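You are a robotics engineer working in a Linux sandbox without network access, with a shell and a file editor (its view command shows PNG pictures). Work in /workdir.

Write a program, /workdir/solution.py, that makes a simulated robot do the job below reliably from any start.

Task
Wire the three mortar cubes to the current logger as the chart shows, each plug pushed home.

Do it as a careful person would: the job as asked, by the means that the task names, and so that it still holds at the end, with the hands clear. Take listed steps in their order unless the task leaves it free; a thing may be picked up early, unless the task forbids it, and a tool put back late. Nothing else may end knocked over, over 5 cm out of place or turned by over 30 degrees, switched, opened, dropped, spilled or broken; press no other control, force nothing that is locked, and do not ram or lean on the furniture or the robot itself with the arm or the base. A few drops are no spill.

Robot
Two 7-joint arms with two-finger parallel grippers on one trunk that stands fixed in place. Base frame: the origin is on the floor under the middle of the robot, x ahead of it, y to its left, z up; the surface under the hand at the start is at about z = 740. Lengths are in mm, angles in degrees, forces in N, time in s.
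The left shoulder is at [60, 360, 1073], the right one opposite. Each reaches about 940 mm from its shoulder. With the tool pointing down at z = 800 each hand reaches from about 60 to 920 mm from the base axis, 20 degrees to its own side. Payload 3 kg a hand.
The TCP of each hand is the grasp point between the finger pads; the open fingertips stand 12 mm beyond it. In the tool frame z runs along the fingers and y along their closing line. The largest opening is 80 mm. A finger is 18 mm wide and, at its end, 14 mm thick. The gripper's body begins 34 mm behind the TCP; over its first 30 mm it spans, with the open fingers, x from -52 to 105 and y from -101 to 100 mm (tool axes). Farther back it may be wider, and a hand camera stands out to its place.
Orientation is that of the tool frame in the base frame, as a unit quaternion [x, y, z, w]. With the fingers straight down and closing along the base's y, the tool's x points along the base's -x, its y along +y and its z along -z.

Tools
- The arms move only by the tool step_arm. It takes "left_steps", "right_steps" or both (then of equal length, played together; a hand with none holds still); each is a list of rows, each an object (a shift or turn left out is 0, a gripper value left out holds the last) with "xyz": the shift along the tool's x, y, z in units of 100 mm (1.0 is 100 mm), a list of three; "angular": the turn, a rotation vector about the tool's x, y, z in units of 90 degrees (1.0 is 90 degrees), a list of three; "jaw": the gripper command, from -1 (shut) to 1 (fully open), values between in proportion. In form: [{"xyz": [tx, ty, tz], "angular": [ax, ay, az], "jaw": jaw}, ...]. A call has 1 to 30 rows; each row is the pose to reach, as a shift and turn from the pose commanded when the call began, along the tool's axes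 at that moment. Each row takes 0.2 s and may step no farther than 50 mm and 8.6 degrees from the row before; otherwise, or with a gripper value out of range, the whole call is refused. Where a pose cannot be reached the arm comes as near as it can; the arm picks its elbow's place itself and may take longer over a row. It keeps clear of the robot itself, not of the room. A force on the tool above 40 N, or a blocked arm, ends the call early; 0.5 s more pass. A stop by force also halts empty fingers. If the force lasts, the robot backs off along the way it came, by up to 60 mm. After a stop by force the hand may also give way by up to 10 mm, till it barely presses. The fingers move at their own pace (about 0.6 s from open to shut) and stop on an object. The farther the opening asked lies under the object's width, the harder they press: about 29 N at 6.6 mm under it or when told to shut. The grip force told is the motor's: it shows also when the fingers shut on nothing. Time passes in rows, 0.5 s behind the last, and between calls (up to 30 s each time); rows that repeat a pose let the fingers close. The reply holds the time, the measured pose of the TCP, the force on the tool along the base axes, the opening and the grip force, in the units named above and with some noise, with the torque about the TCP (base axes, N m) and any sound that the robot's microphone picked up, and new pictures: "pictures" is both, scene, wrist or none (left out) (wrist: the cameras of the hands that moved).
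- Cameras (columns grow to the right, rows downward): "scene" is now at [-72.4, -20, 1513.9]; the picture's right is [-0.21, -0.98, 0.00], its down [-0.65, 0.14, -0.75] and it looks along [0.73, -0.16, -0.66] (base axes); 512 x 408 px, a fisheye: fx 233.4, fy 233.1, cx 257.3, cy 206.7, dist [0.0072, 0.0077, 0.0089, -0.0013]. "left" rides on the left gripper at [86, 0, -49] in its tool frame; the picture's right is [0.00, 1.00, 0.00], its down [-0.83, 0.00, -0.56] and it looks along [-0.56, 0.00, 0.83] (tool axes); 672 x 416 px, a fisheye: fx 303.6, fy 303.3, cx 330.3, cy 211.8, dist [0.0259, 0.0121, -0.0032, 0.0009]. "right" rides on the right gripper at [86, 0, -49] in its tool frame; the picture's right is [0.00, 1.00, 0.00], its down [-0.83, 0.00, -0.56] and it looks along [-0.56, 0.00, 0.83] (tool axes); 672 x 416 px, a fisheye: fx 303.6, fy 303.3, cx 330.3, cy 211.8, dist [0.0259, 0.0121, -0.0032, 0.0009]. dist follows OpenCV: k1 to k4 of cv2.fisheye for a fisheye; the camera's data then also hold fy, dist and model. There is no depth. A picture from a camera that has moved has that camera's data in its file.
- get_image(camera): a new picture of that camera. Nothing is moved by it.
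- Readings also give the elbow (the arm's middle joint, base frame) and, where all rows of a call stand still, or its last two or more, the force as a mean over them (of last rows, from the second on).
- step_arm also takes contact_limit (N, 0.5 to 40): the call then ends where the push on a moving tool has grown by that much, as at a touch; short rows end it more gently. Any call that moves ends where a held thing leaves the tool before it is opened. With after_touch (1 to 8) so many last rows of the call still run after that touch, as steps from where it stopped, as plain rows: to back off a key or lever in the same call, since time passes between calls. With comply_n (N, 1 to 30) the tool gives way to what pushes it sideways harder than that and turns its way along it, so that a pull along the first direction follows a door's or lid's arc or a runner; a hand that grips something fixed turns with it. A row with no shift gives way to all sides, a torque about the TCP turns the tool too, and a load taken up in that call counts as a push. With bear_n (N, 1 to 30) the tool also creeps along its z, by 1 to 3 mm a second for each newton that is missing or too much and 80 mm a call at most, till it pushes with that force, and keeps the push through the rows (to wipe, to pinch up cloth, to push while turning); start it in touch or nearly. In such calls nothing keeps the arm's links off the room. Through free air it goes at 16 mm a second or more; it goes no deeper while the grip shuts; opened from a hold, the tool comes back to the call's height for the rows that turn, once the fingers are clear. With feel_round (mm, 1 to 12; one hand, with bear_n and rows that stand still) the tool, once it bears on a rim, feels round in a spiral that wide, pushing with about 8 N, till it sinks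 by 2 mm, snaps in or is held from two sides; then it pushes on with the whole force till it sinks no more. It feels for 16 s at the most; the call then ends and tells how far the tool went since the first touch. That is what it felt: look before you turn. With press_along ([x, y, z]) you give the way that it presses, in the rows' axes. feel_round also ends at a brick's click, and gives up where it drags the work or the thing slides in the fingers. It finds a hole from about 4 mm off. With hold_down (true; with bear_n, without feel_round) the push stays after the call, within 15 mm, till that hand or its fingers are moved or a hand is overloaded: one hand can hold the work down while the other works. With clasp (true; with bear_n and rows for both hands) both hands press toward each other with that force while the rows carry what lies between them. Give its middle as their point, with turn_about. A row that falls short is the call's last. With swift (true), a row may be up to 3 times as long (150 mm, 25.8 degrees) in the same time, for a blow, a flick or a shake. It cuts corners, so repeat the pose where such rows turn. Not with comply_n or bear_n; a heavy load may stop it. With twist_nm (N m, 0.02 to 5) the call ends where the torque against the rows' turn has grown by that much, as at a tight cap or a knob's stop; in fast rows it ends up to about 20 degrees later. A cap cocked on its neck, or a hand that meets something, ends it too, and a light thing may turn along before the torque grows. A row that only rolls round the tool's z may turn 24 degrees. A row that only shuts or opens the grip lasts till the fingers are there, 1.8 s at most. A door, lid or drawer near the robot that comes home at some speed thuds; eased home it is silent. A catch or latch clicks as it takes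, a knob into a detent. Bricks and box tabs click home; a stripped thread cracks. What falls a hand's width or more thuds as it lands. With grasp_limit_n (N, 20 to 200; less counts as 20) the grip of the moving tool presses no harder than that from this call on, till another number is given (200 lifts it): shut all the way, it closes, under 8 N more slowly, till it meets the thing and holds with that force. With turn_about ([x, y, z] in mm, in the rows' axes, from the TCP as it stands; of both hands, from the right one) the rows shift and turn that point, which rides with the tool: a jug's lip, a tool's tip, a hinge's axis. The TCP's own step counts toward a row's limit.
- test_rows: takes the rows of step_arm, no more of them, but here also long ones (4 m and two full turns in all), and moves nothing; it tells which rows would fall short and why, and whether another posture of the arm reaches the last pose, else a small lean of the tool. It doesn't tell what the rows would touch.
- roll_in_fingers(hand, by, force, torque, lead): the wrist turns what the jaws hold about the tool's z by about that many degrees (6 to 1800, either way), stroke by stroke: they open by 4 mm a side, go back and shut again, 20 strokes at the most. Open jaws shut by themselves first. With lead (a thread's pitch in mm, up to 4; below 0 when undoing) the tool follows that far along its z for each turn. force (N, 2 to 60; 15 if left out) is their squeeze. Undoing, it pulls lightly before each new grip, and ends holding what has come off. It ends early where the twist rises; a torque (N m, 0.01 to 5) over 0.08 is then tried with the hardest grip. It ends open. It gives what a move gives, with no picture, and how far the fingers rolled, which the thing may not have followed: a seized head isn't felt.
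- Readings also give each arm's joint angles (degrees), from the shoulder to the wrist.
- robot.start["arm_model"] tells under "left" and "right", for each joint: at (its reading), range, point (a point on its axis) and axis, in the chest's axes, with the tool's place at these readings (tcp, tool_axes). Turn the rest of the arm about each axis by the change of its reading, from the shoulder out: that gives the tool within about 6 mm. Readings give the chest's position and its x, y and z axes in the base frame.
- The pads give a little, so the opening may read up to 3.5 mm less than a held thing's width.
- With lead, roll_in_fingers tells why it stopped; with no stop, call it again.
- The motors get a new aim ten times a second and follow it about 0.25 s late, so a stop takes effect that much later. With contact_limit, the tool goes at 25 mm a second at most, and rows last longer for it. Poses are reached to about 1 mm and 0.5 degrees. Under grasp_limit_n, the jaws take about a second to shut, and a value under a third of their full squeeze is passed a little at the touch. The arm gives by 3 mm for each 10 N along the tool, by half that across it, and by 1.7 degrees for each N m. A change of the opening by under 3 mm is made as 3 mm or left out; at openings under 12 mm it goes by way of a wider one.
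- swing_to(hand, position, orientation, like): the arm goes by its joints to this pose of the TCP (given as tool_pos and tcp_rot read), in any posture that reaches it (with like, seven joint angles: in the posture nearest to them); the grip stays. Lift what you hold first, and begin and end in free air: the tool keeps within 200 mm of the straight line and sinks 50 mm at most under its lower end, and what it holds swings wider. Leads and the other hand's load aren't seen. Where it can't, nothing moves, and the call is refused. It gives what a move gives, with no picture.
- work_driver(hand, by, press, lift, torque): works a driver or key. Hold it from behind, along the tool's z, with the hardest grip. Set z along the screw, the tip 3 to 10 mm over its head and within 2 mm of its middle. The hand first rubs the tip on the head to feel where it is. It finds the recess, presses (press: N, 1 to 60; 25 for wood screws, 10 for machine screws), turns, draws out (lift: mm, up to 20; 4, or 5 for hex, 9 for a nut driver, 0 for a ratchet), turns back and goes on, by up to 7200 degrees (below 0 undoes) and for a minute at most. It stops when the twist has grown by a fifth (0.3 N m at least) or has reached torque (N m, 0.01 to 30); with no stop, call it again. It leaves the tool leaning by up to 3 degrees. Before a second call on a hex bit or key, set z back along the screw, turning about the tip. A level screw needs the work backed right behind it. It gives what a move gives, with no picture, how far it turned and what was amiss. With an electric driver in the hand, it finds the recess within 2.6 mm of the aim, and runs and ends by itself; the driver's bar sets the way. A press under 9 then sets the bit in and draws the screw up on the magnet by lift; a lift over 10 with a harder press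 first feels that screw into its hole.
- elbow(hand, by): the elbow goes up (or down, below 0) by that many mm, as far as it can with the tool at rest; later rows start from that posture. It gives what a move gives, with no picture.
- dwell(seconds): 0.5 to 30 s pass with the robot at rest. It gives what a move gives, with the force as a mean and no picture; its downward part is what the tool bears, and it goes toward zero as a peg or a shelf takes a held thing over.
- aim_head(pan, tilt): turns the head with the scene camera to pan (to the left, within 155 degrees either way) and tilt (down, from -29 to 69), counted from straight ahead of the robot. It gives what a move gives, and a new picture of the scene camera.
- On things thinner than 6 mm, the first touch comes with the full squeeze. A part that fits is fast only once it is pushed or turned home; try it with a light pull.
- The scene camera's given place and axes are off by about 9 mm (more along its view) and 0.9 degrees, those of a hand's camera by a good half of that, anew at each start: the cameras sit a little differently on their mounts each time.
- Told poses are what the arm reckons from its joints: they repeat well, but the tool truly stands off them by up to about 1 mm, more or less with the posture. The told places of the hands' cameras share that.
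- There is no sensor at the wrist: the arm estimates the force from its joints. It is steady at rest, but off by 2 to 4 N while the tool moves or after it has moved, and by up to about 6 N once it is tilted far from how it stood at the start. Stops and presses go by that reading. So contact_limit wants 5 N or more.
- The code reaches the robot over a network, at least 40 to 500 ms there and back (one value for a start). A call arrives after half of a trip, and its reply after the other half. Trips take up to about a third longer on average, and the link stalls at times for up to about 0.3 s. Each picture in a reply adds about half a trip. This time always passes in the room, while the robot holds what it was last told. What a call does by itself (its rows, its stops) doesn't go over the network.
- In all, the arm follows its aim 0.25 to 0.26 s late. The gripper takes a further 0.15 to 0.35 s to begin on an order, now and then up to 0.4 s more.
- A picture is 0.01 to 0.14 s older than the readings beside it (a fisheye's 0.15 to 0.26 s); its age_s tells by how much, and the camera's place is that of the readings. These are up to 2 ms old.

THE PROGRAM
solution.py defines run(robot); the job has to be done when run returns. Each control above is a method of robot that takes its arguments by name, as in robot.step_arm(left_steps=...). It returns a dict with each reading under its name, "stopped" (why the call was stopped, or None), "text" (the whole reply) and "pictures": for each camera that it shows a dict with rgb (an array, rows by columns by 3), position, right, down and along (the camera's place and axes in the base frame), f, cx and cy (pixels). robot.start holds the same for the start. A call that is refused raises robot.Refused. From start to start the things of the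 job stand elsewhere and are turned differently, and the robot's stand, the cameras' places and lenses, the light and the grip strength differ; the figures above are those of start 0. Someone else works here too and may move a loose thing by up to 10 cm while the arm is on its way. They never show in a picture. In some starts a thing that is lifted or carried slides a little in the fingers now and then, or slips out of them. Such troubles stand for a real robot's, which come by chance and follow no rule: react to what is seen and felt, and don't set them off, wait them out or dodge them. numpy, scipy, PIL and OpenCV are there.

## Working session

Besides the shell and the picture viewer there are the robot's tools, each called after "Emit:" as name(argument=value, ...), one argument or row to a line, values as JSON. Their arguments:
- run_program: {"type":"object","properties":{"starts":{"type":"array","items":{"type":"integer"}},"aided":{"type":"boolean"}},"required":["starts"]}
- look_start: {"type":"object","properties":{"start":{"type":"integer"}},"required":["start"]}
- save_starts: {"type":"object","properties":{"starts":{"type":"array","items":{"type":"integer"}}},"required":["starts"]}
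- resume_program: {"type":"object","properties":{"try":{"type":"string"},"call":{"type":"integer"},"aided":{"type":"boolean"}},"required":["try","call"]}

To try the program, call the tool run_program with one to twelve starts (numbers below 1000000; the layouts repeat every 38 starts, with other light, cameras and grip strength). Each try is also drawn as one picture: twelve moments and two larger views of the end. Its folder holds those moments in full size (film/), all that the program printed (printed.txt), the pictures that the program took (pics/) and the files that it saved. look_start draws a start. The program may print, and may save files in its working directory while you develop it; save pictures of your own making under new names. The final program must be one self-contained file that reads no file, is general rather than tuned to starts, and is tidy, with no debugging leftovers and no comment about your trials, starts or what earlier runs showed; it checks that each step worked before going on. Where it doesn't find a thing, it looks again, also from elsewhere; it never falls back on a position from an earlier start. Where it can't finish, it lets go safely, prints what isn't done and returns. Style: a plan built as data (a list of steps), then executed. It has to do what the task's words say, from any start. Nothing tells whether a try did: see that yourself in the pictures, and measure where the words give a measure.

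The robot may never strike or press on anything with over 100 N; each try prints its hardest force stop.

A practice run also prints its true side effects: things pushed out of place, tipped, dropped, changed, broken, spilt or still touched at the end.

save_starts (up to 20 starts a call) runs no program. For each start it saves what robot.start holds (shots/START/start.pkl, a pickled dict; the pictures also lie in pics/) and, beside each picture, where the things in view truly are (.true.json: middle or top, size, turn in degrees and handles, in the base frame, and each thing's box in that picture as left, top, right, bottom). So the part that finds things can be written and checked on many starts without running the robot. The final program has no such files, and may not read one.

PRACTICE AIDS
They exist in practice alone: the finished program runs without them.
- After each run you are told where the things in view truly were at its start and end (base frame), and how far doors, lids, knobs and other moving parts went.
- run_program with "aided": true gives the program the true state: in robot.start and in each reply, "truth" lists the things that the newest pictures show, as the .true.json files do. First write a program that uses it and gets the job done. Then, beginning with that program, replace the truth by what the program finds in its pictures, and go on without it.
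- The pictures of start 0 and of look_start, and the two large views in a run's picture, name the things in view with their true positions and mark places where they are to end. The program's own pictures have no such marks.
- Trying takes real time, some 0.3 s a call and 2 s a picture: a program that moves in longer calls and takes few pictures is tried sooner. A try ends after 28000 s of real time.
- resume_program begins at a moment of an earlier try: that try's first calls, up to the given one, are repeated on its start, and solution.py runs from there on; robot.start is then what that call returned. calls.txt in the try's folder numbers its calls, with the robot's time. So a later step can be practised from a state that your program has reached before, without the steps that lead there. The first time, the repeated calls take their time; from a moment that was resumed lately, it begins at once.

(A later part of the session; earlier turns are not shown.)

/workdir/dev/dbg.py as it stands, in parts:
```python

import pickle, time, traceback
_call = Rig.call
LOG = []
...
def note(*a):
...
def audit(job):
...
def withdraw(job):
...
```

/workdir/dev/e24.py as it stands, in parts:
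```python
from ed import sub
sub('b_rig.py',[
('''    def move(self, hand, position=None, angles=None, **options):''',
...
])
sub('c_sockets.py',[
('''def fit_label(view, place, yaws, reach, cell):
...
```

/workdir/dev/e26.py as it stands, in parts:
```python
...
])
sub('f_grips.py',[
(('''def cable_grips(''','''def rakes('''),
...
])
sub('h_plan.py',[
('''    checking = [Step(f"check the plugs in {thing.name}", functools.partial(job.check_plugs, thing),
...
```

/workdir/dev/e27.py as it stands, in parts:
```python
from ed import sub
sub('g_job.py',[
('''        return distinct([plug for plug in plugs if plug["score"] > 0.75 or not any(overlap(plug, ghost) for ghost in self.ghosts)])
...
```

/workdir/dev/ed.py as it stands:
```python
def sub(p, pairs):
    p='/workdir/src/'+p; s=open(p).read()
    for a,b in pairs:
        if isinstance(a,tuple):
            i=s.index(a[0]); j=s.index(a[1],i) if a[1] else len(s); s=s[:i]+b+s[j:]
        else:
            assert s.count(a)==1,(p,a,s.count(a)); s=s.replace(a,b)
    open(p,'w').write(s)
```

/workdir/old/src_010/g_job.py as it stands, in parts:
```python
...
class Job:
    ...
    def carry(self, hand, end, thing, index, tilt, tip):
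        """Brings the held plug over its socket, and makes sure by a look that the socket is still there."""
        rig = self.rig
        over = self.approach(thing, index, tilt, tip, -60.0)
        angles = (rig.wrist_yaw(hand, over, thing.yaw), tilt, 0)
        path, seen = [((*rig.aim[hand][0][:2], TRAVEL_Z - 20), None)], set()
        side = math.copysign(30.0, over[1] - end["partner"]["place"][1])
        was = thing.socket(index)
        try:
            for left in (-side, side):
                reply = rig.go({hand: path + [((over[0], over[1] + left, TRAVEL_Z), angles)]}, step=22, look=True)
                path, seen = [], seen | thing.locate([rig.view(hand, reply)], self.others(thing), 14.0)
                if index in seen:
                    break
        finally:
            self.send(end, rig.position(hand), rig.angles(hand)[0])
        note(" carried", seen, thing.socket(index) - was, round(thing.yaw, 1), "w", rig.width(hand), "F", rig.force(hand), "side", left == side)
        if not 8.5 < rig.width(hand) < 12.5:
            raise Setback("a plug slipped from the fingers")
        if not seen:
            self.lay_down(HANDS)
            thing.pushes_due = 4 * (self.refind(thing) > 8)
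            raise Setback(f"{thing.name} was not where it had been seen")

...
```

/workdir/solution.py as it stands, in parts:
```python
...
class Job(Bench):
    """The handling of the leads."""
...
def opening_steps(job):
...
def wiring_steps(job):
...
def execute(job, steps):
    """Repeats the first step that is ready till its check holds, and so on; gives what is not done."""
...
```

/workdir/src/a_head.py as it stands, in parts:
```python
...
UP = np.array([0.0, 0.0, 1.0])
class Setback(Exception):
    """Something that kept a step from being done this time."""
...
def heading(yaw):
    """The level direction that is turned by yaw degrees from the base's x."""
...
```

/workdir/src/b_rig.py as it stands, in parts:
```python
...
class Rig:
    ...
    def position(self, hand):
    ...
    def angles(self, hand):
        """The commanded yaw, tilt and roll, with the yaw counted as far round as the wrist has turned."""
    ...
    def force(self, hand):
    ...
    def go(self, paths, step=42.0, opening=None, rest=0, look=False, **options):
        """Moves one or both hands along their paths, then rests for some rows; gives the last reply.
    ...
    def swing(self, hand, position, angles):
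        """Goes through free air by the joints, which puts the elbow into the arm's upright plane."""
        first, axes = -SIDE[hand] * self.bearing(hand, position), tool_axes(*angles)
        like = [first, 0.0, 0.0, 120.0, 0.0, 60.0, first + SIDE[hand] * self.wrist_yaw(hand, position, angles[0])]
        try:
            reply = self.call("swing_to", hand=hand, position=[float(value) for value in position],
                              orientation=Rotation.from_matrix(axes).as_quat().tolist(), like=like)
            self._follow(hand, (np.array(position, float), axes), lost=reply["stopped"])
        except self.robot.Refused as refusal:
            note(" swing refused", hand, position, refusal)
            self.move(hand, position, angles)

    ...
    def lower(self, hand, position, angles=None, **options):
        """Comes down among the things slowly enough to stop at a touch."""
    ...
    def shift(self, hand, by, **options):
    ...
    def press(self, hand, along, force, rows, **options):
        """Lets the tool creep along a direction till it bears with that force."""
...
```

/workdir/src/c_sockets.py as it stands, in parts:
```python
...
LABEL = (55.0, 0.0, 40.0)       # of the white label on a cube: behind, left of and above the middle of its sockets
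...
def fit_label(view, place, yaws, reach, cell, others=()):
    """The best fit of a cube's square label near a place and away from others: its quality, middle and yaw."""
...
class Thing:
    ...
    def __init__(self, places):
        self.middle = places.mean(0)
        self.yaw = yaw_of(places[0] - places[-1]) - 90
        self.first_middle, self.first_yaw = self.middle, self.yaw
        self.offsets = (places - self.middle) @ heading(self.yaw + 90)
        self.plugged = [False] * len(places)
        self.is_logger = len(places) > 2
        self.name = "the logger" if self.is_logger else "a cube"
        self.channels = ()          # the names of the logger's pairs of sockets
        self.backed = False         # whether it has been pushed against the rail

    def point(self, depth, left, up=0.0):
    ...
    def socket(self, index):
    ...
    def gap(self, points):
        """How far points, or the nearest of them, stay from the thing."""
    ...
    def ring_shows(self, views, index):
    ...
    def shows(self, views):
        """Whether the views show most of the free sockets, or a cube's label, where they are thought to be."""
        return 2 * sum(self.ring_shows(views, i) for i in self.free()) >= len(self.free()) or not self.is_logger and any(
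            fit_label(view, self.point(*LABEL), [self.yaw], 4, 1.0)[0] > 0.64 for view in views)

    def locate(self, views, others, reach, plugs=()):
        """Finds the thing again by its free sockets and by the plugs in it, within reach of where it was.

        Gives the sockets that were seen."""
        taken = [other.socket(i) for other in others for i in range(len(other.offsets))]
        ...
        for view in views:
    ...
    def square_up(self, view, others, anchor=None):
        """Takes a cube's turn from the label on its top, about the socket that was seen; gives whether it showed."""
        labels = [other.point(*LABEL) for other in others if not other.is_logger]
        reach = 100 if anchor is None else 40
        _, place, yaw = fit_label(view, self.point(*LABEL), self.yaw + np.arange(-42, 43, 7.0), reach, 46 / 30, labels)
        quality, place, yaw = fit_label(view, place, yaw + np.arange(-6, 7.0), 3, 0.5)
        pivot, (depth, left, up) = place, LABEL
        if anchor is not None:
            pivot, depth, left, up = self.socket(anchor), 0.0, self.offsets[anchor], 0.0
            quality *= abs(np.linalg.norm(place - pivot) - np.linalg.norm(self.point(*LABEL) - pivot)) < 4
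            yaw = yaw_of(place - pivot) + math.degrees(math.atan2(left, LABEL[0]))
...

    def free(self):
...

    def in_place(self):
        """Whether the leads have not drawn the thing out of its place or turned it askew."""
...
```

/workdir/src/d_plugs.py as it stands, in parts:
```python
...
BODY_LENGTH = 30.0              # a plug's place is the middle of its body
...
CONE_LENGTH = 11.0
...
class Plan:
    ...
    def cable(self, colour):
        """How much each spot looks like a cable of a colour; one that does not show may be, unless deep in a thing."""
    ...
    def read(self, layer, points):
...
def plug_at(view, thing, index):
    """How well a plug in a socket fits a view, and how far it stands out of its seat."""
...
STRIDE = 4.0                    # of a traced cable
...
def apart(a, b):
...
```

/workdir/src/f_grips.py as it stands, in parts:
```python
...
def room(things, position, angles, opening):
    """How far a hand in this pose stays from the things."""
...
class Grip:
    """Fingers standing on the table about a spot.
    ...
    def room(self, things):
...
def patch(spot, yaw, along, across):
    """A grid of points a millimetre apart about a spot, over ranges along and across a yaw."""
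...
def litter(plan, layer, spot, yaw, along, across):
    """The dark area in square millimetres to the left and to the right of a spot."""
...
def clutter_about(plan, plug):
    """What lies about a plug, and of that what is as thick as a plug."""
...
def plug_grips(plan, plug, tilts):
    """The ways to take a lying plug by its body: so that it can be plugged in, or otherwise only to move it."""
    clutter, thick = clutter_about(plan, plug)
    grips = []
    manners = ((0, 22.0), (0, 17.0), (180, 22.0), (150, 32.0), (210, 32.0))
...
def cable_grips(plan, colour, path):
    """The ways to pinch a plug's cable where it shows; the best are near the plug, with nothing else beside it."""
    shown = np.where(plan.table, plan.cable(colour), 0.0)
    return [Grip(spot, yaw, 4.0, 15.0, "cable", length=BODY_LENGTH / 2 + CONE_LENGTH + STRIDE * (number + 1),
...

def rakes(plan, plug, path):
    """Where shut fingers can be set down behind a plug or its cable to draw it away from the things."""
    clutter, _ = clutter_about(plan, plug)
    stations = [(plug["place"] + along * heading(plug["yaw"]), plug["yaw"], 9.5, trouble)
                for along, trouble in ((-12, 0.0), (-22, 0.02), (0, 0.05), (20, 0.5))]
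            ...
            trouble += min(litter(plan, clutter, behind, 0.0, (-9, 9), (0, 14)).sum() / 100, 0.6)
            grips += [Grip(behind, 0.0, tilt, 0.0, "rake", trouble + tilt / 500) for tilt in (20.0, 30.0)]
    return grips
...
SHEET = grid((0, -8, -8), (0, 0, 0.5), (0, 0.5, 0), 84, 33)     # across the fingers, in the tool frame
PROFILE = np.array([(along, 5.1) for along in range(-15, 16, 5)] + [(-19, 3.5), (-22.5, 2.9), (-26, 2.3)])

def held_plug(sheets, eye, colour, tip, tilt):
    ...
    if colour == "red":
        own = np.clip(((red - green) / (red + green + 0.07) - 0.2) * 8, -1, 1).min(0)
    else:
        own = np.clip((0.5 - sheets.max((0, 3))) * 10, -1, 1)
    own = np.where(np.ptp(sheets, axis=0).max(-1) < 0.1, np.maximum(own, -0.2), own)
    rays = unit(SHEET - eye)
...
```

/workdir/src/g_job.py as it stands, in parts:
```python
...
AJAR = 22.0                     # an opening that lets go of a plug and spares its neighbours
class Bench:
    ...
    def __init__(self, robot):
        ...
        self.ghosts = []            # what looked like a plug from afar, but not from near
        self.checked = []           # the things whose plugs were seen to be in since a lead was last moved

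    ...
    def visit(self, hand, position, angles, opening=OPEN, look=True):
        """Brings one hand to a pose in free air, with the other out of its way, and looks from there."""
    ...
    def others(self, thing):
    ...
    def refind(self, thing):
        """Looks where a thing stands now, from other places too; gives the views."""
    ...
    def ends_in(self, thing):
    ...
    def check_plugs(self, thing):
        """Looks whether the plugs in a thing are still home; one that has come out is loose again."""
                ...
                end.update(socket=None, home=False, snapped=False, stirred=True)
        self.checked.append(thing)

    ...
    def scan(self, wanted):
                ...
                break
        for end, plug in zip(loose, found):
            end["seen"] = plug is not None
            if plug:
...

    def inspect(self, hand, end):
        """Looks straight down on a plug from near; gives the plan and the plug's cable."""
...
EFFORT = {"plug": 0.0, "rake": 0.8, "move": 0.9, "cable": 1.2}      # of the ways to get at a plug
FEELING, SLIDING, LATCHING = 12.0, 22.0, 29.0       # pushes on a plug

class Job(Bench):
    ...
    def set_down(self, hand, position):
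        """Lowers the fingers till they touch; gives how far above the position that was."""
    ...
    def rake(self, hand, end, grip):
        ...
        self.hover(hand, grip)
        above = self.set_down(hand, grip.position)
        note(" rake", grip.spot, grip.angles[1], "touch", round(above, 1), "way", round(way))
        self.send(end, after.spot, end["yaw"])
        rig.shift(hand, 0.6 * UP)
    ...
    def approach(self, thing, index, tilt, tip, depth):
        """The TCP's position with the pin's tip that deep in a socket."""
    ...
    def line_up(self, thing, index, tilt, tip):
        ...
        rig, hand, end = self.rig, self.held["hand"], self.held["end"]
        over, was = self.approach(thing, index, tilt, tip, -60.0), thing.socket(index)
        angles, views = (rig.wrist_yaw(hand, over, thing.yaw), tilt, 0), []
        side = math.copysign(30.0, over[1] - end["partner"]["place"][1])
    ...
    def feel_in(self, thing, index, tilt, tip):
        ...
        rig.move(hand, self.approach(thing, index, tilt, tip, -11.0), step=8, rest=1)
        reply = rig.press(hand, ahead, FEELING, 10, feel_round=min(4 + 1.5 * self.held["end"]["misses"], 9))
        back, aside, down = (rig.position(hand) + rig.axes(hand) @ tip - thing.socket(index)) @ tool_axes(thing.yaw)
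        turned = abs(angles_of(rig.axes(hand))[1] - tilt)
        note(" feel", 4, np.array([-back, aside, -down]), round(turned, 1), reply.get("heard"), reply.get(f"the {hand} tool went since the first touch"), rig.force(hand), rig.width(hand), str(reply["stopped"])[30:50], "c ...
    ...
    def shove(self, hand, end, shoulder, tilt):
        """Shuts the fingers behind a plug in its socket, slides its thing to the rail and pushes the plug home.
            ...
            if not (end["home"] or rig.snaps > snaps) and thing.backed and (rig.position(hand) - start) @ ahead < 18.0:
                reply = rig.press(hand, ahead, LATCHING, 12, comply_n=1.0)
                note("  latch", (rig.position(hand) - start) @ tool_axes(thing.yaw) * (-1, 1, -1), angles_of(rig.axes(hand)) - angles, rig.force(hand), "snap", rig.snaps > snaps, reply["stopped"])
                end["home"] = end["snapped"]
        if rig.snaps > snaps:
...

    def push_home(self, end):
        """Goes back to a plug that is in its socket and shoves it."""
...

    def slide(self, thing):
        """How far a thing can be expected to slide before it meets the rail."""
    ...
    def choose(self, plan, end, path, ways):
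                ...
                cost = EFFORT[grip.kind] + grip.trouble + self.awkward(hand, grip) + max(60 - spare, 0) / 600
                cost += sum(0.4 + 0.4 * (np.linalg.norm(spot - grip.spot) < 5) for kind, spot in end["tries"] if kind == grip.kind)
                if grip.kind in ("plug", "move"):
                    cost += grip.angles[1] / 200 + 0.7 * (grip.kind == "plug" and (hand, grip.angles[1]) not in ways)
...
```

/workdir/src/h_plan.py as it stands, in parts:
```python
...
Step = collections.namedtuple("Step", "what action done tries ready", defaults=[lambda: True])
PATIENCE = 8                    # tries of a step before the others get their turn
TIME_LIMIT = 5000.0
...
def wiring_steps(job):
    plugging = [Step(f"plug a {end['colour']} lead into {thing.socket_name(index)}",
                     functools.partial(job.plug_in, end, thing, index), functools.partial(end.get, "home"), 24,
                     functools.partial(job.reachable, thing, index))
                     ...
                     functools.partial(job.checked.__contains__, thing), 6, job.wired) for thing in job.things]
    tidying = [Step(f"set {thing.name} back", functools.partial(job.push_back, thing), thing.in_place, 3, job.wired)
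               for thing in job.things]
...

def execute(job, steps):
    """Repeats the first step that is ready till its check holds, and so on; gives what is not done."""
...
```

```bash
cd /workdir/dev && cat > e25.py <<'EOF'
from ed import sub
sub('f_grips.py',[
('''        own = np.clip(((red - green) / (red + green + 0.07) - 0.2) * 8, -1, 1).min(0)
    else:
        own = np.clip((0.5 - sheets.max((0, 3))) * 10, -1, 1)
''','''        own = ndimage.grey_closing(np.clip(((red - green) / (red + green + 0.07) - 0.2) * 8, -1, 1), (1, 1, GLINT)).min(0)
    else:
        own = np.clip((0.5 - sheets.max((0, 3))) * 10, -1, 1)
        own = np.maximum(own, np.minimum(ndimage.grey_closing(own, (1, GLINT)), 0.0))
'''),
('''PROFILE = np.array(''','''GLINT = 13                      # how many of its columns a gleam on the plug can cover
PROFILE = np.array('''),
(('''    shown = np.where(plan.table, plan.cable(colour), 0.0)''','''def rakes'''),
'''    shown, grips = np.where(plan.table, plan.cable(colour), 0.0), []
    for number, (spot, yaw) in enumerate(path):
        if number % 2 == 0 and plan.read(shown, patch(spot, yaw, (-9, 9), (-2, 2))).max(1).mean() > 0.7:
            between, beside = (litter(plan, plan.dark, spot, yaw, (-11, 11), span).sum() for span in ((0.5, 5.5), (5.5, 22)))
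            trouble = STRIDE * number / 130 + max(between - 120, 0) / 20 + beside / 12
            length = BODY_LENGTH / 2 + CONE_LENGTH + STRIDE * (number + 1)
            grips.append(Grip(spot, yaw, 4.0, 15.0, "cable", trouble, length=length))
    return grips


'''),
('''    clutter, _ = clutter_about(plan, plug)
    stations''','''    clutter, thick = clutter_about(plan, plug)
    stations'''),
('''            grips += [Grip(behind, 0.0, tilt''','''            trouble += 0.5 * (litter(plan, thick, behind, 0.0, (-70, -9), (0, 20)).sum() > 40)
            grips += [Grip(behind, 0.0, tilt'''),
])
sub('c_sockets.py',[
(('''        return 2 * sum(self.ring_shows(views, i) for i in self.free())''','''    def locate('''),
'''        if 2 * sum(self.ring_shows(views, i) for i in self.free()) >= max(len(self.free()), 1):
            return True
        return not self.is_logger and any(fit_label(view, self.point(*LABEL), [self.yaw], 4, 1.0)[0] > 0.64 for view in views)

'''),
('''        """Takes a cube's turn from the label on its top, about the socket that was seen; gives whether it showed."""
''','''        """Takes a cube's turn from the label on its top, about the socket that was seen; gives whether it showed.

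        The label alone looks the same after a quarter turn, so the plugs tell which way the cube faces."""
        def settle(yaw):
            self.yaw = yaw
            self.middle = self.middle + pivot - self.point(depth, left, up)
            return sum(plug_at(view, self, i)[0] for i, used in enumerate(self.plugged) if used) - abs(yaw) / 200

'''),
('''            self.yaw = yaw
            self.middle = self.middle + pivot - self.point(depth, left, up)
        return quality > 0.62
''','''            quarters = [yaw + turn for turn in (-90, 90) if anchor is None and abs(yaw + turn) < 65]
            settle(max([yaw] + quarters, key=settle))
        return quality > 0.62
'''),
(('''    def in_place(self):''',None),
'''    def askew(self):
        """By how much the thing is turned from midway between how it first stood and square to the rail."""
        return self.yaw - self.first_yaw / 2

    def in_place(self):
        """Whether the leads have not drawn the thing out of its place or turned it askew."""
        return self.middle[0] > self.first_middle[0] - 30 and abs(self.askew()) < 18
'''),
])
sub('g_job.py',[
(('''        for end, plug in zip(loose, found):
            end["seen"]''','''    def inspect('''),
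'''        place = next(plug or end for end, plug in zip(loose, found) if end is wanted)["place"]
        for thing in self.things:
            if thing.gap(place) < 110 and not thing.shows([plan.view for plan in plans]):
                note(" not shown", thing.name)
                before = [thing.socket(0), thing.socket(-1)]
                self.refind(thing)
                if np.abs(np.subtract(before, [thing.socket(0), thing.socket(-1)])).max() > 10:
                    raise Setback(f"{thing.name} had been moved")
        for end, plug in zip(loose, found):
            end["seen"] = plug is not None
            if plug:
                tries = end["tries"] if apart(end, plug) < 15 else []
                end.update(plug, seen_at=plug["place"], stirred=False, sent=None, tries=tries)
        self.scanned = True
        audit(self)

'''),
('''                cost += sum(0.4 + 0.4 * (np.linalg.norm(spot - grip.spot) < 5) for kind, spot in end["tries"] if kind == grip.kind)
''','''                tried = [np.linalg.norm(spot - grip.spot) for kind, spot in end["tries"] if kind == grip.kind]
                cost += sum(0.8 if distance < (35 if grip.length else 5) else 0.4 for distance in tried)
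'''),
(('''    def push_home(self, end):''','''    def slide(self, thing):'''),
'''    def astride(self, end):
        """Brings a hand over a plug that is in its socket; gives the hand, its tilt and where the plug's body ends."""
        thing, index = end["socket"]
        self.check_plugs(thing)
        if not end["socket"]:
            raise Setback("a plug has come out of its socket")
        ways = sorted(self.ways(thing, index), key=lambda way: way[1])
        if not ways:
            raise Setback(f"{thing.name} is out of reach")
        (hand, tilt), ahead = ways[0], heading(thing.yaw)
        shoulder = thing.socket(index) - (BODY_LENGTH + max(end["out"], 0.0 if end["home"] else 4.0)) * ahead
        self.visit(hand, shoulder - 14.0 * ahead + 50 * UP, (thing.yaw, tilt, 0), AJAR, look=False)
        self.scanned = False
        return hand, tilt, shoulder

    def push_home(self, end):
        """Goes back to a plug that is in its socket and shoves it."""
        thing = end["socket"][0]
        hand, tilt, shoulder = self.astride(end)
        ahead = heading(thing.yaw)
        thing.middle = thing.middle + max(self.shove(hand, end, shoulder, tilt) @ ahead - 6.0, 0.0) * ahead
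        self.rig.shift(hand, 45 * UP, step=15)
        self.refind(thing)

    def turn_back(self, end):
        """Turns a cube by a plug in it, with a finger to either side of that plug."""
        rig, thing = self.rig, end["socket"][0]
        hand, tilt, shoulder = self.astride(end)
        pivot, start, path = thing.point(PIVOT, 0.0), shoulder + 5.0 * heading(thing.yaw) + 6 * UP, []
        for turn in np.linspace(0.0, -thing.askew(), 12):
            pose = (pivot + Rotation.from_euler("z", turn, degrees=True).apply(start - pivot), (thing.yaw + turn, tilt, 0))
            if room(self.others(thing), *pose, AJAR) < 0:
                break
            path.append(pose)
        if len(path) < 3:
            raise Setback(f"there is no room to turn {thing.name}")
        rig.lower(hand, start)
        rig.go({hand: path[1:]}, contact_limit=14.0)
        thing.yaw, thing.backed = rig.angles(hand)[0], False
        thing.middle = pivot - PIVOT * heading(thing.yaw)
        note(" turned", thing.name, round(path[0][1][0], 1), "->", round(thing.yaw, 1), len(path), rig.state["stopped"], rig.force(hand), "call", len(LOG))
        rig.shift(hand, 45 * UP, step=15)
        self.refind(thing)

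    def set_back(self, thing):
        """Turns a cube that stands askew; otherwise pushes a thing to the rail by the plug that stands out farthest."""
        end = min(self.ends_in(thing), key=lambda end: (not end["home"], thing.socket(end["socket"][1])[0]))
        note("set back", thing.name, thing.middle - thing.first_middle, round(thing.yaw, 1), "call", len(LOG))
        if end["home"] and not thing.is_logger and abs(thing.askew()) > 12:
            return self.turn_back(end)
        return self.push_home(end)

'''),
('''FEELING, SLIDING''','''PIVOT = 100.0                   # how far behind its face a cube turns when a plug in it is pushed aside
FEELING, SLIDING'''),
# keep the notes free of variables of their own
('''        over, was = self.approach(thing, index, tilt, tip, -60.0), thing.socket(index)
''','''        over = self.approach(thing, index, tilt, tip, -60.0)
        was = thing.socket(index)  # DBG
'''),
('''        above = self.set_down(hand, grip.position)
        note(" rake", grip.spot, grip.angles[1], "touch", round(above, 1),''','''        self.set_down(hand, grip.position)
        note(" rake", grip.spot, grip.angles[1], "touch", round(rig.position(hand)[2] - grip.position[2], 1),'''),
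('''        above = self.set_down(hand, grip.position)
        rig.shift(hand, 0.3 * UP)''','''        self.set_down(hand, grip.position)
        above = rig.position(hand)[2] - grip.position[2]  # DBG
        rig.shift(hand, 0.3 * UP)'''),
('''        reply = rig.press(hand, ahead, FEELING, 10, feel_round=min(4 + 1.5 * self.held["end"]["misses"], 9))
''','''        rig.press(hand, ahead, FEELING, 10, feel_round=min(4 + 1.5 * self.held["end"]["misses"], 9))
        reply = rig.state  # DBG
'''),
('''                reply = rig.press(hand, ahead, LATCHING, 12, comply_n=1.0)
''','''                rig.press(hand, ahead, LATCHING, 12, comply_n=1.0)
                reply = rig.state  # DBG
'''),
])
sub('b_rig.py',[('''Refused as refusal:
            note(" swing refused", hand, position, refusal)''','''Refused:
            note(" swing refused", hand, position, sys.exc_info()[1])''')])
sub('h_plan.py',[
('PATIENCE = 8 ','PATIENCE = 14'),('5000.0','6000.0'),('"home"), 24,','"home"), 42,'),
(('''    tidying = [''','''def execute'''),'''    tidying = [Step(f"set {thing.name} back", functools.partial(job.set_back, thing), thing.in_place, 6,
                    functools.partial(job.ends_in, thing)) for thing in job.things]
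    return tidying + plugging + checking


'''),
])
EOF
python3 e25.py && sed -i 's/^import pickle, time, traceback/import pickle, sys, time, traceback/' dbg.py && cat > strip.py <<'EOF'
# builds the final program: python3 strip.py OUT
import glob,re,sys,ast
lines=[l for f in sorted(glob.glob('/workdir/src/*.py')) for l in open(f)]
kept=[l for l in lines if not re.match(r'\s*(note|audit|audit_call|pickle\.dump)\(',l) and '# DBG' not in l]
s=''.join(kept); open(sys.argv[1],'w').write(s)
tree=ast.parse(s)
for word in ('note','LOG','audit','pickle','traceback','sys'): assert not re.search(r'\b'+word+r'\b[(.)]',s),word
import builtins
top=set(dir(builtins))
for n in tree.body:
    if isinstance(n,(ast.FunctionDef,ast.ClassDef)): top.add(n.name)
    elif isinstance(n,(ast.Import,ast.ImportFrom)): top|={a.asname or a.name for a in n.names}
    else: top|={x.id for x in ast.walk(n) if isinstance(x,ast.Name) and isinstance(x.ctx,ast.Store)}
funcs=[f for n in tree.body for f in ([n] if isinstance(n,ast.FunctionDef) else n.body if isinstance(n,ast.ClassDef) else []) if isinstance(f,ast.FunctionDef)]
for f in funcs:
    st={x.id for x in ast.walk(f) if isinstance(x,ast.Name) and isinstance(x.ctx,ast.Store)}|{x.arg for x in ast.walk(f) if isinstance(x,ast.arg)}|{x.name for x in ast.walk(f) if isinstance(x,(ast.FunctionDef,ast.ExceptHandler)) and x is not f and x.name}
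    ld={x.id for x in ast.walk(f) if isinstance(x,ast.Name) and isinstance(x.ctx,ast.Load)}
    if st-ld-{'_','self'}: print('unused',f.name,st-ld-{'_','self'})
    if ld-st-top: print('undefined',f.name,ld-st-top)
for name in top-set(dir(builtins))|{f.name for f in funcs}:
    if len(re.findall(r'\b'+name+r'\b',s))<2 and not name.startswith('__'): print('never used',name)
print(len(kept),'lines; longest',max(map(len,kept)))
EOF
python3 strip.py /tmp/final.py; grep -n "def execute" -A22 ../src/h_plan.py
```

```text
never used run
1927 lines; longest 137
59:def execute(job, steps):
60-    """Repeats the first step that is ready till its check holds, and so on; gives what is not done."""
61-    tries, reasons, troubles = collections.Counter(), {}, (Setback, job.rig.robot.Refused, ValueError, cv2.error)
62-    while job.rig.state["t"] < TIME_LIMIT:
63-        due = [step for step in steps if not step.done() and tries[step] < step.tries]
64-        if not due:
65-            break
66-        step = min(due, key=lambda step: (not step.ready(), tries[step] // PATIENCE))
67-        tries[step] += 1
68-        try:
69-            step.action()
70-        except troubles as trouble:
71-            reasons[step] = trouble
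72-            note("SETBACK", str(trouble)[:150] if isinstance(trouble, Setback) else "BUG " + traceback.format_exc(), "call", len(LOG))
73-            with contextlib.suppress(*troubles):
74-                job.recover()
75-    return [f"{step.what} ({reasons.get(step, 'no success')})" for step in steps if not step.done()]
76-
77-
78-def run(robot):
79-    job, failures = Job(robot), []
80-    for step in opening_steps(job):
81-        failures = failures or execute(job, [step])
```

```bash
cd /workdir/dev && python3 - <<'EOF'
from ed import sub
sub('g_job.py',[('self.checked = []           # the','self.checked = set()        # the'),('self.checked.append(thing)','self.checked.add(thing)'),
('''        self.scanned = False
        return hand, tilt, shoulder''','''        self.scanned = False
        self.checked.discard(thing)
        return hand, tilt, shoulder''')])
EOF
ls; tail -32 ../runs/024_start24/notes.txt | cut -c1-170; tail -3 ../runs/024_start24/calls.txt | cut -c1-200; python3 sum.py 024_start23 | tail -22 | cut -c1-150
```

```text
base.py
bench.pkl
bench.py
cal0.pkl
cal17.pkl
cal19.pkl
cal25.pkl
cal31.pkl
cal5.pkl
cal8_0.pkl
cal8_1.pkl
cal8_10.pkl
cal8_11.pkl
cal8_2.pkl
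cal8_3.pkl
cal8_4.pkl
cal8_5.pkl
cal8_6.pkl
cal8_7.pkl
cal8_8.pkl
cal8_9.pkl
calls.py
cam.py
dbg.py
e1.py
e2.py
e24.py
e25.py
e26.py
e27.py
e3.py
e4.py
e5.py
e6.py
e7.py
e8.py
e9.py
ed.py
held.pkl
held_rows.pkl
heldshow.py
heldtest.py
lib.py
log.stream
m0.png
m1.png
mont.py
notes.txt
pinchtest.py
scanview.py
seekcases.pkl
seekcases.py
seekshow.py
seektest.py
show.py
strip.py
sum.py
sv.py
sv_008_start0.pkl
sv_008_start1.pkl
sv_008_start10.pkl
sv_008_start11.pkl
sv_008_start2.pkl
sv_008_start3.pkl
sv_008_start4.pkl
sv_008_start5.pkl
sv_008_start6.pkl
sv_008_start7.pkl
sv_008_start8.pkl
sv_008_start9.pkl
sv_010_start0.pkl
sv_010_start1.pkl
sv_010_start10.pkl
sv_010_start2.pkl
sv_010_start5.pkl
sv_010_start7.pkl
sv_013_start0.pkl
sv_013_start11.pkl
sv_013_start19.pkl
sv_013_start4.pkl
sv_013_start5.pkl
sv_013_start7.pkl
sv_014_start11.pkl
t1.py
t10.py
t11.py
t12.py
t13.py
t14.py
t15.py
t16.py
t17.py
t18.py
t2.py
t20.py
t21.py
t22.py
t23.py
t24.py
t3.py
t30.py
t31.py
t32.py
t33.py
t34.py
t35.py
t4.py
t40.py
t41.py
t42.py
t43.py
t44.py
t45.py
t5.py
t6.py
t7.py
t8.py
t9.py
v_left.png
v_right.png
v_scene.png
verdict.py
view.py
x1.py
x2.py
x_wedge.py
 shove width 1.7 went [106.4   3.   -0.4] of 165 snap False backed True call 983
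 refound the logger [703.7 -24.4 780. ] 2.4 moved [-43.4 -24.    0. ] looks 1 {0, 1, 2, 3, 4, 5}
  label cube B 0.7 15.1 was 15.1
 refound cube B [703.6 209.  800. ] 15.1 moved [-0.3  1.   0. ] looks 1 set()
  check cube B 0 [0.6] 0.79 1 home True call 994
  check cube B 1 [1.2] 0.83 1 home True call 994
 shove width 1.9 went [ 3.   2.4 -0.6] of 135 snap False backed True call 999
  label cube B 0.7 13.1 was 15.1
 refound cube B [704.4 212.3 800. ] 13.1 moved [0.7 3.3 0. ] looks 1 set()
  label cube C 0.73 -18.6 was -18.6
 refound cube C [ 705.  -213.1  800. ] -18.6 moved [-1.   0.3  0. ] looks 1 set()
  check cube C 0 [2.3] 0.73 1 home True call 1007
  check cube C 1 [2.] 0.74 1 home True call 1007
 shove width 1.4 went [ 1.9 -0.7 -0.9] of 165 snap False backed True call 1012
  label cube C 0.72 -17.6 was -18.6
 refound cube C [ 706.4 -215.1  800. ] -17.6 moved [ 1.5 -2.   0. ] looks 1 set()
  label cube C 0.71 -17.6 was -17.6
 refound cube C [ 706.3 -215.6  800. ] -17.6 moved [-0.2 -0.5  0. ] looks 1 set()
  check cube C 0 [2.3] 0.74 1 home True call 1017
  check cube C 1 [1.7] 0.7 1 home True call 1017
 shove width 1.2 went [ 0.5  0.2 -0.7] of 165 snap False backed True call 1022
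  label cube C 0.74 -17.6 was -17.6
 refound cube C [ 705.7 -215.9  800. ] -17.6 moved [-0.6 -0.3  0. ] looks 1 set()
  label cube C 0.73 -17.6 was -17.6
 refound cube C [ 705.2 -215.8  800. ] -17.6 moved [-0.5  0.2  0. ] looks 1 set()
  check cube C 0 [2.] 0.76 1 home True call 1027
  check cube C 1 [2.4] 0.73 1 home True call 1027
 shove width 1.7 went [ 3.  -1.3 -0.2] of 165 snap False backed True call 1032
  label cube C 0.75 -15.6 was -17.6
 refound cube C [ 704.8 -220.3  800. ] -15.6 moved [-0.4 -4.6  0. ] looks 1 set()
end t 2534.3
maxrss MB 594
1040 2534.3 s step_arm
1041 2536.9 s swing_to
1042 2539.2 s swing_to
1734s c651 b7>L3 (619,97,-104) move/l 0.66 lay
1796s c672 b7>L3 (672,53,-77) plug/l 0.4 h2/-1 F12 S3 L!
1871s c701 r0>A0 (638,174,-79) cable/l 0.18 lay
1929s c721 r0>A0 (558,251,-69) move/l 0.51 lay
1984s c741 r0>A0 (607,242,-106) plug/l 0.46 h8/-3 F6 lay r r
2084s c777 r0>A0 (698,353,20) plug/l 0.0 h6/-3 F18 r S9! r
2170s c810 r1>L2 (567,230,-112) plug/l 0.0 h-2/0 F11 S6!
2255s c838 r4>C0 (699,173,137) rake/l 0.04
2287s c852 r4>C0 (667,173,118) move/l 0.0 lay
2344s c873 r4>C0 (637,51,114) plug/r 0.06 lay r <cube C was not where it had been seen>
2420s c899 r4>C0 (716,-231,-2) plug/r 0.0 lay r <cube C was not where it had been seen>
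2484s c925 r4>C0 (708,-322,42) plug/r 0.38 lay r <cube C was not where it had been seen>
2549s c951 r4>C0 (647,-282,40) plug/r 0.47 lay r <cube C was not where it had been seen>
2614s c977 r4>C0 (709,-323,51) plug/r 0.4 lay r <cube C was not where it had been seen>
2680s c1003 r4>C0 (646,-285,39) plug/r 0.47 lay r <cube C was not where it had been seen>
2751s c1029 r4>C0 (711,-322,49) plug/r 0.42 lay r <cube C was not where it had been seen>
2818s c1055 r4>C0 (645,-285,38) plug/r 0.47 lay r <cube C was not where it had been seen>
2887s c1081 r4>C0 (710,-321,44) plug/r 0.39 lay r <cube C was not where it had been seen>
2954s c1107 r4>C0 (666,-263,38) plug/r 0.46 lay r <cube C was not where it had been seen>
3025s c1133 r4>C0 (708,-321,44) plug/r 0.39 lay r <cube C was not where it had been seen>
3092s c1159 r4>C0 (644,-284,38) plug/r 0.48 lay r <cube C was not where it had been seen>
3161s c1185 r4>C0 (709,-322,46) plug/r 0.44
```

```bash
cd /workdir && cat > dev/x_turn.py <<'EOF'

def _run(robot):
    job = Job(robot)
    for step in opening_steps(job):
        execute(job, [step])
    steps = [s for s in wiring_steps(job) if s.what.startswith("plug") and "cube" in s.what]
    execute(job, steps[:1])
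    cube = [c for c in job.cubes if job.ends_in(c)][0]
    first = cube.first_yaw
    for goal in (84, first, -84, first):
        cube.first_yaw = goal
        note("GOAL", goal / 2)
        print(execute(job, [Step("turn", functools.partial(job.set_back, cube), cube.in_place, 2)]), cube.name, round(cube.yaw))
    job.withdraw()
EOF
cat src/*.py dev/dbg.py dev/x_turn.py > solution.py && python3 -m py_compile solution.py
```

```text
(no output)
```

Emit:
run_program(
  starts=[22,25,30,33],
)

```text
start 22: the program ran to its end; ended at 261 s after 97 calls; force stops 0; side effects: none; picture: runs/025_start22/film.png
truly, at the start (base frame, mm): red lead middle [542.0, 378.0, 743.0]; red plug middle [499.0, 190.0, 746.0], turned -7.0 degrees; red plug middle [539.0, 185.0, 746.0], turned 5.0 degrees; black lead middle [510.0, 233.0, 743.0]; black plug middle [551.0, 48.0, 746.0], turned 17.0 degrees; black plug middle [590.0, 60.0, 746.0], turned 17.0 degrees; red lead middle [624.0, 254.0, 743.0]; red plug middle [675.0, 68.0, 746.0], turned 19.0 degrees; red plug middle [713.0, 81.0, 746.0], turned 22.0 degrees; black lead middle [528.0, -284.0, 742.0]; black plug middle [481.0, -96.0, 746.0], turned 9.0 degrees; black plug middle [520.0, -90.0, 746.0], turned 9.0 degrees; red lead middle [632.0, -204.0, 744.0]; red plug middle [558.0, -26.0, 746.0], turned 16.0 degrees; red plug middle [596.0, -14.0, 746.0], turned 10.0 degrees; black lead middle [627.0, -207.0, 743.0]
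truly, at the end (base frame, mm): red lead middle [538.0, 378.0, 743.0]; red plug middle [499.0, 190.0, 746.0], turned -7.0 degrees; red plug middle [539.0, 184.0, 746.0], turned -3.0 degrees; black lead middle [509.0, 233.0, 743.0]; black plug middle [551.0, 48.0, 746.0], turned 17.0 degrees; black plug middle [590.0, 60.0, 746.0], turned 17.0 degrees; red lead middle [600.0, 296.0, 751.0]; red plug middle [630.0, 62.0, 746.0], turned 12.0 degrees; red plug middle [755.0, 266.0, 800.0], turned 90.0 degrees; black lead middle [528.0, -284.0, 742.0]; black plug middle [481.0, -96.0, 746.0], turned 9.0 degrees; black plug middle [520.0, -90.0, 746.0], turned 9.0 degrees; red lead middle [632.0, -204.0, 744.0]; red plug middle [558.0, -26.0, 746.0], turned 16.0 degrees; red plug middle [596.0, -14.0, 746.0], turned 10.0 degrees; black lead middle [627.0, -207.0, 743.0]
["turn (something was in a hand's way)"] cube B 0
[] cube B 0
['turn (there is no room to turn cube B)'] cube B 0
[] cube B 0

start 25: the program ran to its end; ended at 319 s after 123 calls; force stops 0; side effects: none; picture: runs/025_start25/film.png
truly, at the start (base frame, mm): red lead middle [615.0, 288.0, 743.0]; red plug middle [519.0, 119.0, 746.0], turned -24.0 degrees; red plug middle [557.0, 104.0, 746.0], turned -22.0 degrees; black lead middle [662.0, 255.0, 743.0]; black plug middle [605.0, 77.0, 746.0], turned -27.0 degrees; black plug middle [644.0, 60.0, 746.0], turned -7.0 degrees; red lead middle [760.0, 231.0, 742.0]; red plug middle [705.0, 56.0, 746.0], turned -25.0 degrees; red plug middle [742.0, 39.0, 746.0], turned -29.0 degrees; black lead middle [516.0, -202.0, 742.0]; black plug middle [520.0, -9.0, 746.0], turned -7.0 degrees; black plug middle [560.0, -14.0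, 746.0], turned -7.0 degrees; red lead middle [571.0, -286.0, 742.0]; red plug middle [597.0, -95.0, 746.0], turned -13.0 degrees; red plug middle [636.0, -104.0, 746.0], turned -13.0 degrees; black lead middle [734.0, -284.0, 742.0]
truly, at the end (base frame, mm): red lead middle [615.0, 288.0, 743.0]; red plug middle [519.0, 119.0, 746.0], turned -24.0 degrees; red plug middle [557.0, 104.0, 746.0], turned -22.0 degrees; black lead middle [662.0, 255.0, 743.0]; black plug middle [605.0, 77.0, 746.0], turned -27.0 degrees; black plug middle [644.0, 60.0, 746.0], turned -7.0 degrees; red lead middle [760.0, 231.0, 742.0]; red plug middle [705.0, 56.0, 746.0], turned -25.0 degrees; red plug middle [742.0, 39.0, 746.0], turned -29.0 degrees; black lead middle [516.0, -204.0, 742.0]; black plug middle [520.0, -9.0, 746.0], turned -7.0 degrees; black plug middle [559.0, -17.0, 746.0], turned -7.0 degrees; red lead middle [577.0, -288.0, 742.0]; red plug middle [597.0, -95.0, 746.0], turned -14.0 degrees; red plug middle [636.0, -105.0, 746.0], turned -10.0 degrees; black lead middle [639.0, -239.0, 753.0]
[] cube C 39
[] cube C 5
[] cube C -31
[] cube C -10

start 30: the program ran to its end; ended at 169 s after 79 calls; force stops 0; side effects: none; picture: runs/025_start30/film.png
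truly, at the start (base frame, mm): red lead middle [526.0, 251.0, 745.0]; red plug middle [442.0, 70.0, 746.0], turned -15.0 degrees; red plug middle [484.0, 69.0, 746.0], turned -105.0 degrees; black lead middle [538.0, 168.0, 743.0]; black plug middle [490.0, -14.0, 746.0], turned -10.0 degrees; black plug middle [529.0, -30.0, 746.0], turned -5.0 degrees; red lead middle [514.0, 200.0, 744.0]; red plug middle [572.0, 19.0, 746.0], turned -60.0 degrees; red plug middle [613.0, 30.0, 746.0], turned -5.0 degrees; black lead middle [494.0, -408.0, 743.0]; black plug middle [449.0, -221.0, 746.0], turned 7.0 degrees; black plug middle [489.0, -215.0, 746.0], turned 3.0 degrees; red lead middle [526.0, -391.0, 743.0]; red plug middle [518.0, -197.0, 746.0], turned 1.0 degrees; red plug middle [558.0, -201.0, 746.0], turned 8.0 degrees; black lead middle [594.0, -297.0, 742.0]
truly, at the end (base frame, mm): red lead middle [520.0, 251.0, 744.0]; red plug middle [442.0, 72.0, 746.0], turned 164.0 degrees; red plug middle [482.0, 64.0, 746.0], turned -14.0 degrees; black lead middle [538.0, 167.0, 743.0]; black plug middle [490.0, -16.0, 746.0], turned -11.0 degrees; black plug middle [529.0, -30.0, 746.0], turned -5.0 degrees; red lead middle [533.0, 207.0, 752.0]; red plug middle [572.0, 18.0, 746.0], turned 24.0 degrees; red plug middle [695.0, 184.0, 800.0], turned 74.0 degrees; black lead middle [494.0, -408.0, 743.0]; black plug middle [449.0, -221.0, 746.0], turned 7.0 degrees; black plug middle [489.0, -215.0, 746.0], turned 3.0 degrees; red lead middle [526.0, -391.0, 743.0]; red plug middle [518.0, -197.0, 746.0], turned 1.0 degrees; red plug middle [558.0, -201.0, 746.0], turned 8.0 degrees; black lead middle [594.0, -297.0, 742.0]
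['turn (no success)'] cube B 15
[] cube B 15
['turn (no success)'] cube B -6
[] cube B -6

start 33: the program ran to its end; ended at 315 s after 138 calls; force stops 0; side effects: none; picture: runs/025_start33/film.png
truly, at the start (base frame, mm): red lead middle [446.0, 319.0, 742.0]; red plug middle [431.0, 127.0, 746.0], turned 1.0 degrees; red plug middle [471.0, 128.0, 746.0], turned 6.0 degrees; black lead middle [495.0, 290.0, 743.0]; black plug middle [507.0, 98.0, 746.0], turned 3.0 degrees; black plug middle [548.0, 104.0, 746.0], turned 12.0 degrees; red lead middle [561.0, 258.0, 742.0]; red plug middle [593.0, 67.0, 746.0], turned 16.0 degrees; red plug middle [632.0, 78.0, 746.0], turned 16.0 degrees; black lead middle [468.0, -211.0, 744.0]; black plug middle [417.0, -20.0, 746.0], turned -2.0 degrees; black plug middle [461.0, -23.0, 746.0], turned -84.0 degrees; red lead middle [446.0, -167.0, 743.0]; red plug middle [502.0, 16.0, 746.0], turned -21.0 degrees; red plug middle [541.0, 2.0, 746.0], turned -22.0 degrees; black lead middle [499.0, -268.0, 743.0]
truly, at the end (base frame, mm): red lead middle [448.0, 324.0, 742.0]; red plug middle [440.0, 136.0, 746.0], turned 11.0 degrees; red plug middle [469.0, 128.0, 746.0], turned -2.0 degrees; black lead middle [496.0, 290.0, 743.0]; black plug middle [507.0, 98.0, 746.0], turned 3.0 degrees; black plug middle [548.0, 104.0, 746.0], turned 11.0 degrees; red lead middle [520.0, 214.0, 758.0]; red plug middle [579.0, 122.0, 746.0], turned -6.0 degrees; red plug middle [692.0, 286.0, 800.0], turned -99.0 degrees; black lead middle [468.0, -211.0, 744.0]; black plug middle [417.0, -20.0, 746.0], turned -2.0 degrees; black plug middle [461.0, -23.0, 746.0], turned -84.0 degrees; red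 lead middle [446.0, -167.0, 743.0]; red plug middle [502.0, 16.0, 746.0], turned -21.0 degrees; red plug middle [541.0, 2.0, 746.0], turned -22.0 degrees; black lead middle [499.0, -268.0, 743.0]
['turn (no success)'] cube B 19
[] cube B 6
['turn (no success)'] cube B -8
[] cube B -8
```

```bash
cd /workdir; for r in 22 25 30 33; do echo == $r; grep things runs/025_start$r/notes.txt | cut -c1-250; sed -n '/GOAL/,$p' runs/025_start$r/notes.txt | grep -v "check\|label" | cut -c1-150; done
```

```text
== 22
things [(([753.4,  17.1, 780. ]), 1.5), (([704.8, 370.5, 800. ]), -4.1), (([759.8, 244.2, 800. ]), -0.1), (([ 719.1, -214.8,  800. ]), 5.2)]
GOAL 42.0
set back cube B [0.6 0.5 0. ] -0.0 call 72
 refound cube B [761.4 244.3 800. ] 0.2 moved [ 1.  -0.5  0. ] looks 1 {1}
SETBACK something was in a hand's way call 77
set back cube B [1.6 0.1 0. ] 0.2 call 78
 refound cube B [762.4 243.3 800. ] -0.1 moved [ 1. -1.  0.] looks 1 {1}
SETBACK something was in a hand's way call 82
GOAL -0.027883488743562168
GOAL -42.0
set back cube B [ 2.6 -0.9  0. ] -0.1 call 83
 refound cube B [761.3 242.8 800. ] 0.1 moved [-1.1 -0.5  0. ] looks 1 {1}
SETBACK there is no room to turn cube B call 86
set back cube B [ 1.5 -1.4  0. ] 0.1 call 87
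 refound cube B [762.2 243.7 800. ] -0.2 moved [1.  0.9 0. ] looks 1 {1}
SETBACK there is no room to turn cube B call 90
GOAL -0.027883488743562168
end t 254.9
maxrss MB 389
== 25
things [(([794.8,  18.9, 780. ]), -4.8), (([776.4, 362.8, 800. ]), 1.4), (([807.1, 242.1, 800. ]), 1.1), (([ 758.6, -213.1,  800. ]), -6.0)]
GOAL 42.0
set back cube C [53.  -5.7  0. ] 0.5 call 77
 refound cube C [ 811.6 -218.8  800. ] 0.5 moved [ 0.1 -0.   0. ] looks 1 {0}
 turned cube C 0.5 -> 19.4 12 stopped in row 6 (right hand): the force on the tool changed by as much as was asked; the commanded pose now lies on the
 refound cube C [ 804.2 -248.2  800. ] 14.8 moved [-13.   3.   0.] looks 1 {0}
set back cube C [ 45.7 -35.1   0. ] 14.8 call 85
 refound cube C [ 803.7 -250.2  800. ] 14.2 moved [-0.5 -2.   0. ] looks 1 {0}
 turned cube C 14.2 -> 37.6 12 stopped in row 11 (right hand): the force on the tool changed by as much as was asked; the commanded pose now lies on t
 refound cube C [ 809.7 -292.3  800. ] 38.6 moved [-11.7  -5.7   0. ] looks 1 set()
GOAL -3.020101251139465
set back cube C [ 51.1 -79.3   0. ] 38.6 call 93
 refound cube C [ 807.1 -293.5  800. ] 37.8 moved [-2.6 -1.2  0. ] looks 1 {0}
 turned cube C 37.8 -> -3.1 12 None [-1.8 -3.6  0.4] call 98
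 refound cube C [ 785.7 -230.4  800. ] 5.0 moved [-0.6 -3.5  0. ] looks 1 {0}
GOAL -42.0
set back cube C [ 27.1 -17.3   0. ] 5.0 call 101
 refound cube C [ 785.1 -230.8  800. ] 4.9 moved [-0.6 -0.4  0. ] looks 1 {0}
 turned cube C 4.9 -> -37.7 11 None [-5.3 -4.9  1.1] call 106
 refound cube C [ 802.4 -164.5  800. ] -30.7 moved [-3.2 -3.5  0. ] looks 1 set()
GOAL -3.020101251139465
set back cube C [43.9 48.5  0. ] -30.7 call 109
 refound cube C [ 802.  -164.3  800. ] -30.7 moved [-0.4  0.3  0. ] looks 1 set()
 turned cube C -30.7 -> -2.9 12 None [-0.9  2.1 -0.2] call 114
 refound cube C [ 786.3 -205.3  800. ] -9.9 moved [-1.8  4.9  0. ] looks 1 {0}
end t 312.7
maxrss MB 448
== 30
things [(([679.9, -85.2, 780. ]), 9.5), (([671.4, 266.9, 800. ]), 7.4), (([709.9, 143. , 800. ]), -0.2), (([ 682.9, -301.5,  800. ]), -12.3)]
GOAL 42.0
set back cube B [ 0.2  0.8 -0. ] 0.1 call 40
 refound cube B [710.5 142.6 800. ] 0.1 moved [ 0.4 -1.2  0. ] looks 1 {1}
 turned cube B 0.1 -> 19.5 9 stopped in row 6 (left hand): the force on the tool changed by as much as was asked; the commanded pose now lies on the r
 refound cube B [702.6 114.4 800. ] 12.0 moved [-13.7   5.    0. ] looks 1 {1}
set back cube B [ -7.4 -28.6  -0. ] 12.0 call 49
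 refound cube B [702.7 115.2 800. ] 12.0 moved [0.2 0.7 0. ] looks 1 {1}
 turned cube B 12.0 -> 18.1 7 stopped in row 4 (left hand): the force on the tool changed by as much as was asked; the commanded pose now lies on the 
 refound cube B [702.5 113.  800. ] 14.7 moved [-3.   8.1  0. ] looks 1 {1}
GOAL -0.07647357772563623
GOAL -42.0
set back cube B [ -7.5 -30.   -0. ] 14.7 call 57
 refound cube B [702.  113.2 800. ] 14.7 moved [-0.5  0.1  0. ] looks 1 {1}
 turned cube B 14.7 -> -11.0 6 None [-3.7 -7.1  2.7] call 62
 refound cube B [699.  153.4 800. ] -3.9 moved [-1.5 -4.4  0. ] looks 1 {1}
set back cube B [-10.9  10.4  -0. ] -3.9 call 65
 refound cube B [698.4 153.9 800. ] -3.4 moved [-0.6  0.5  0. ] looks 1 {1}
 turned cube B -3.4 -> -10.5 3 None [-2.9 -3.6 -1. ] call 70
 refound cube B [698.5 159.5 800. ] -6.2 moved [-1.4 -6.6  0. ] looks 1 {1}
GOAL -0.07647357772563623
end t 164.6
maxrss MB 390
== 33
things [(([709.5,  19.9, 780. ]), -0.2), (([672.7, 373.6, 800. ]), 26.7), (([703.5, 246.1, 800. ]), 0.6), (([ 660.3, -196.7,  800. ]), -12.2)]
GOAL 42.0
set back cube B [0.5 0.7 0. ] 1.1 call 89
 refound cube B [712.4 247.2 800. ] -0.2 moved [8.4 0.5 0. ] looks 1 {1}
 turned cube B -0.2 -> 18.8 10 stopped in row 6 (left hand): the force on the tool changed by as much as was asked; the commanded pose now lies on the
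 refound cube B [703.1 215.3 800. ] 13.7 moved [-14.6   0.6   0. ] looks 1 {1}
set back cube B [ -0.3 -30.8   0. ] 13.7 call 100
 refound cube B [702.8 214.6 800. ] 13.7 moved [-0.3 -0.7  0. ] looks 1 {1}
 turned cube B 13.7 -> 26.2 9 stopped in row 6 (left hand): the force on the tool changed by as much as was asked; the commanded pose now lies on the 
 refound cube B [701.6 204.5 800. ] 18.7 moved [-8.7 10.3  0. ] looks 1 {1}
GOAL 0.29509565224078216
set back cube B [ -1.9 -41.6   0. ] 18.7 call 108
 refound cube B [702.  204.4 800. ] 18.5 moved [ 0.4 -0.   0. ] looks 1 {1}
 turned cube B 18.5 -> 0.3 12 None [-1.4 -1.7  4.5] call 113
 refound cube B [695.5 231.5 800. ] 5.9 moved [-1.4 -4.1  0. ] looks 1 {1}
GOAL -42.0
set back cube B [ -8.  -14.6   0. ] 5.9 call 116
 refound cube B [696.1 231.4 800. ] 5.8 moved [ 0.7 -0.1  0. ] looks 1 {1}
 turned cube B 5.8 -> -11.6 5 None [-2.1 -1.4  2.7] call 121
 refound cube B [695.5 257.2 800. ] -5.5 moved [-2.1 -4.2  0. ] looks 1 {1}
set back cube B [-8.  11.2  0. ] -5.5 call 124
 refound cube B [695.2 257.  800. ] -5.7 moved [-0.3 -0.2  0. ] looks 1 {1}
 turned cube B -5.7 -> -12.3 3 None [-2.9 -2.3  1.7] call 129
 refound cube B [696.1 261.9 800. ] -7.8 moved [-0.9 -6.5  0. ] looks 1 {1}
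GOAL 0.29509565224078216
end t 309.7
maxrss MB 433
```

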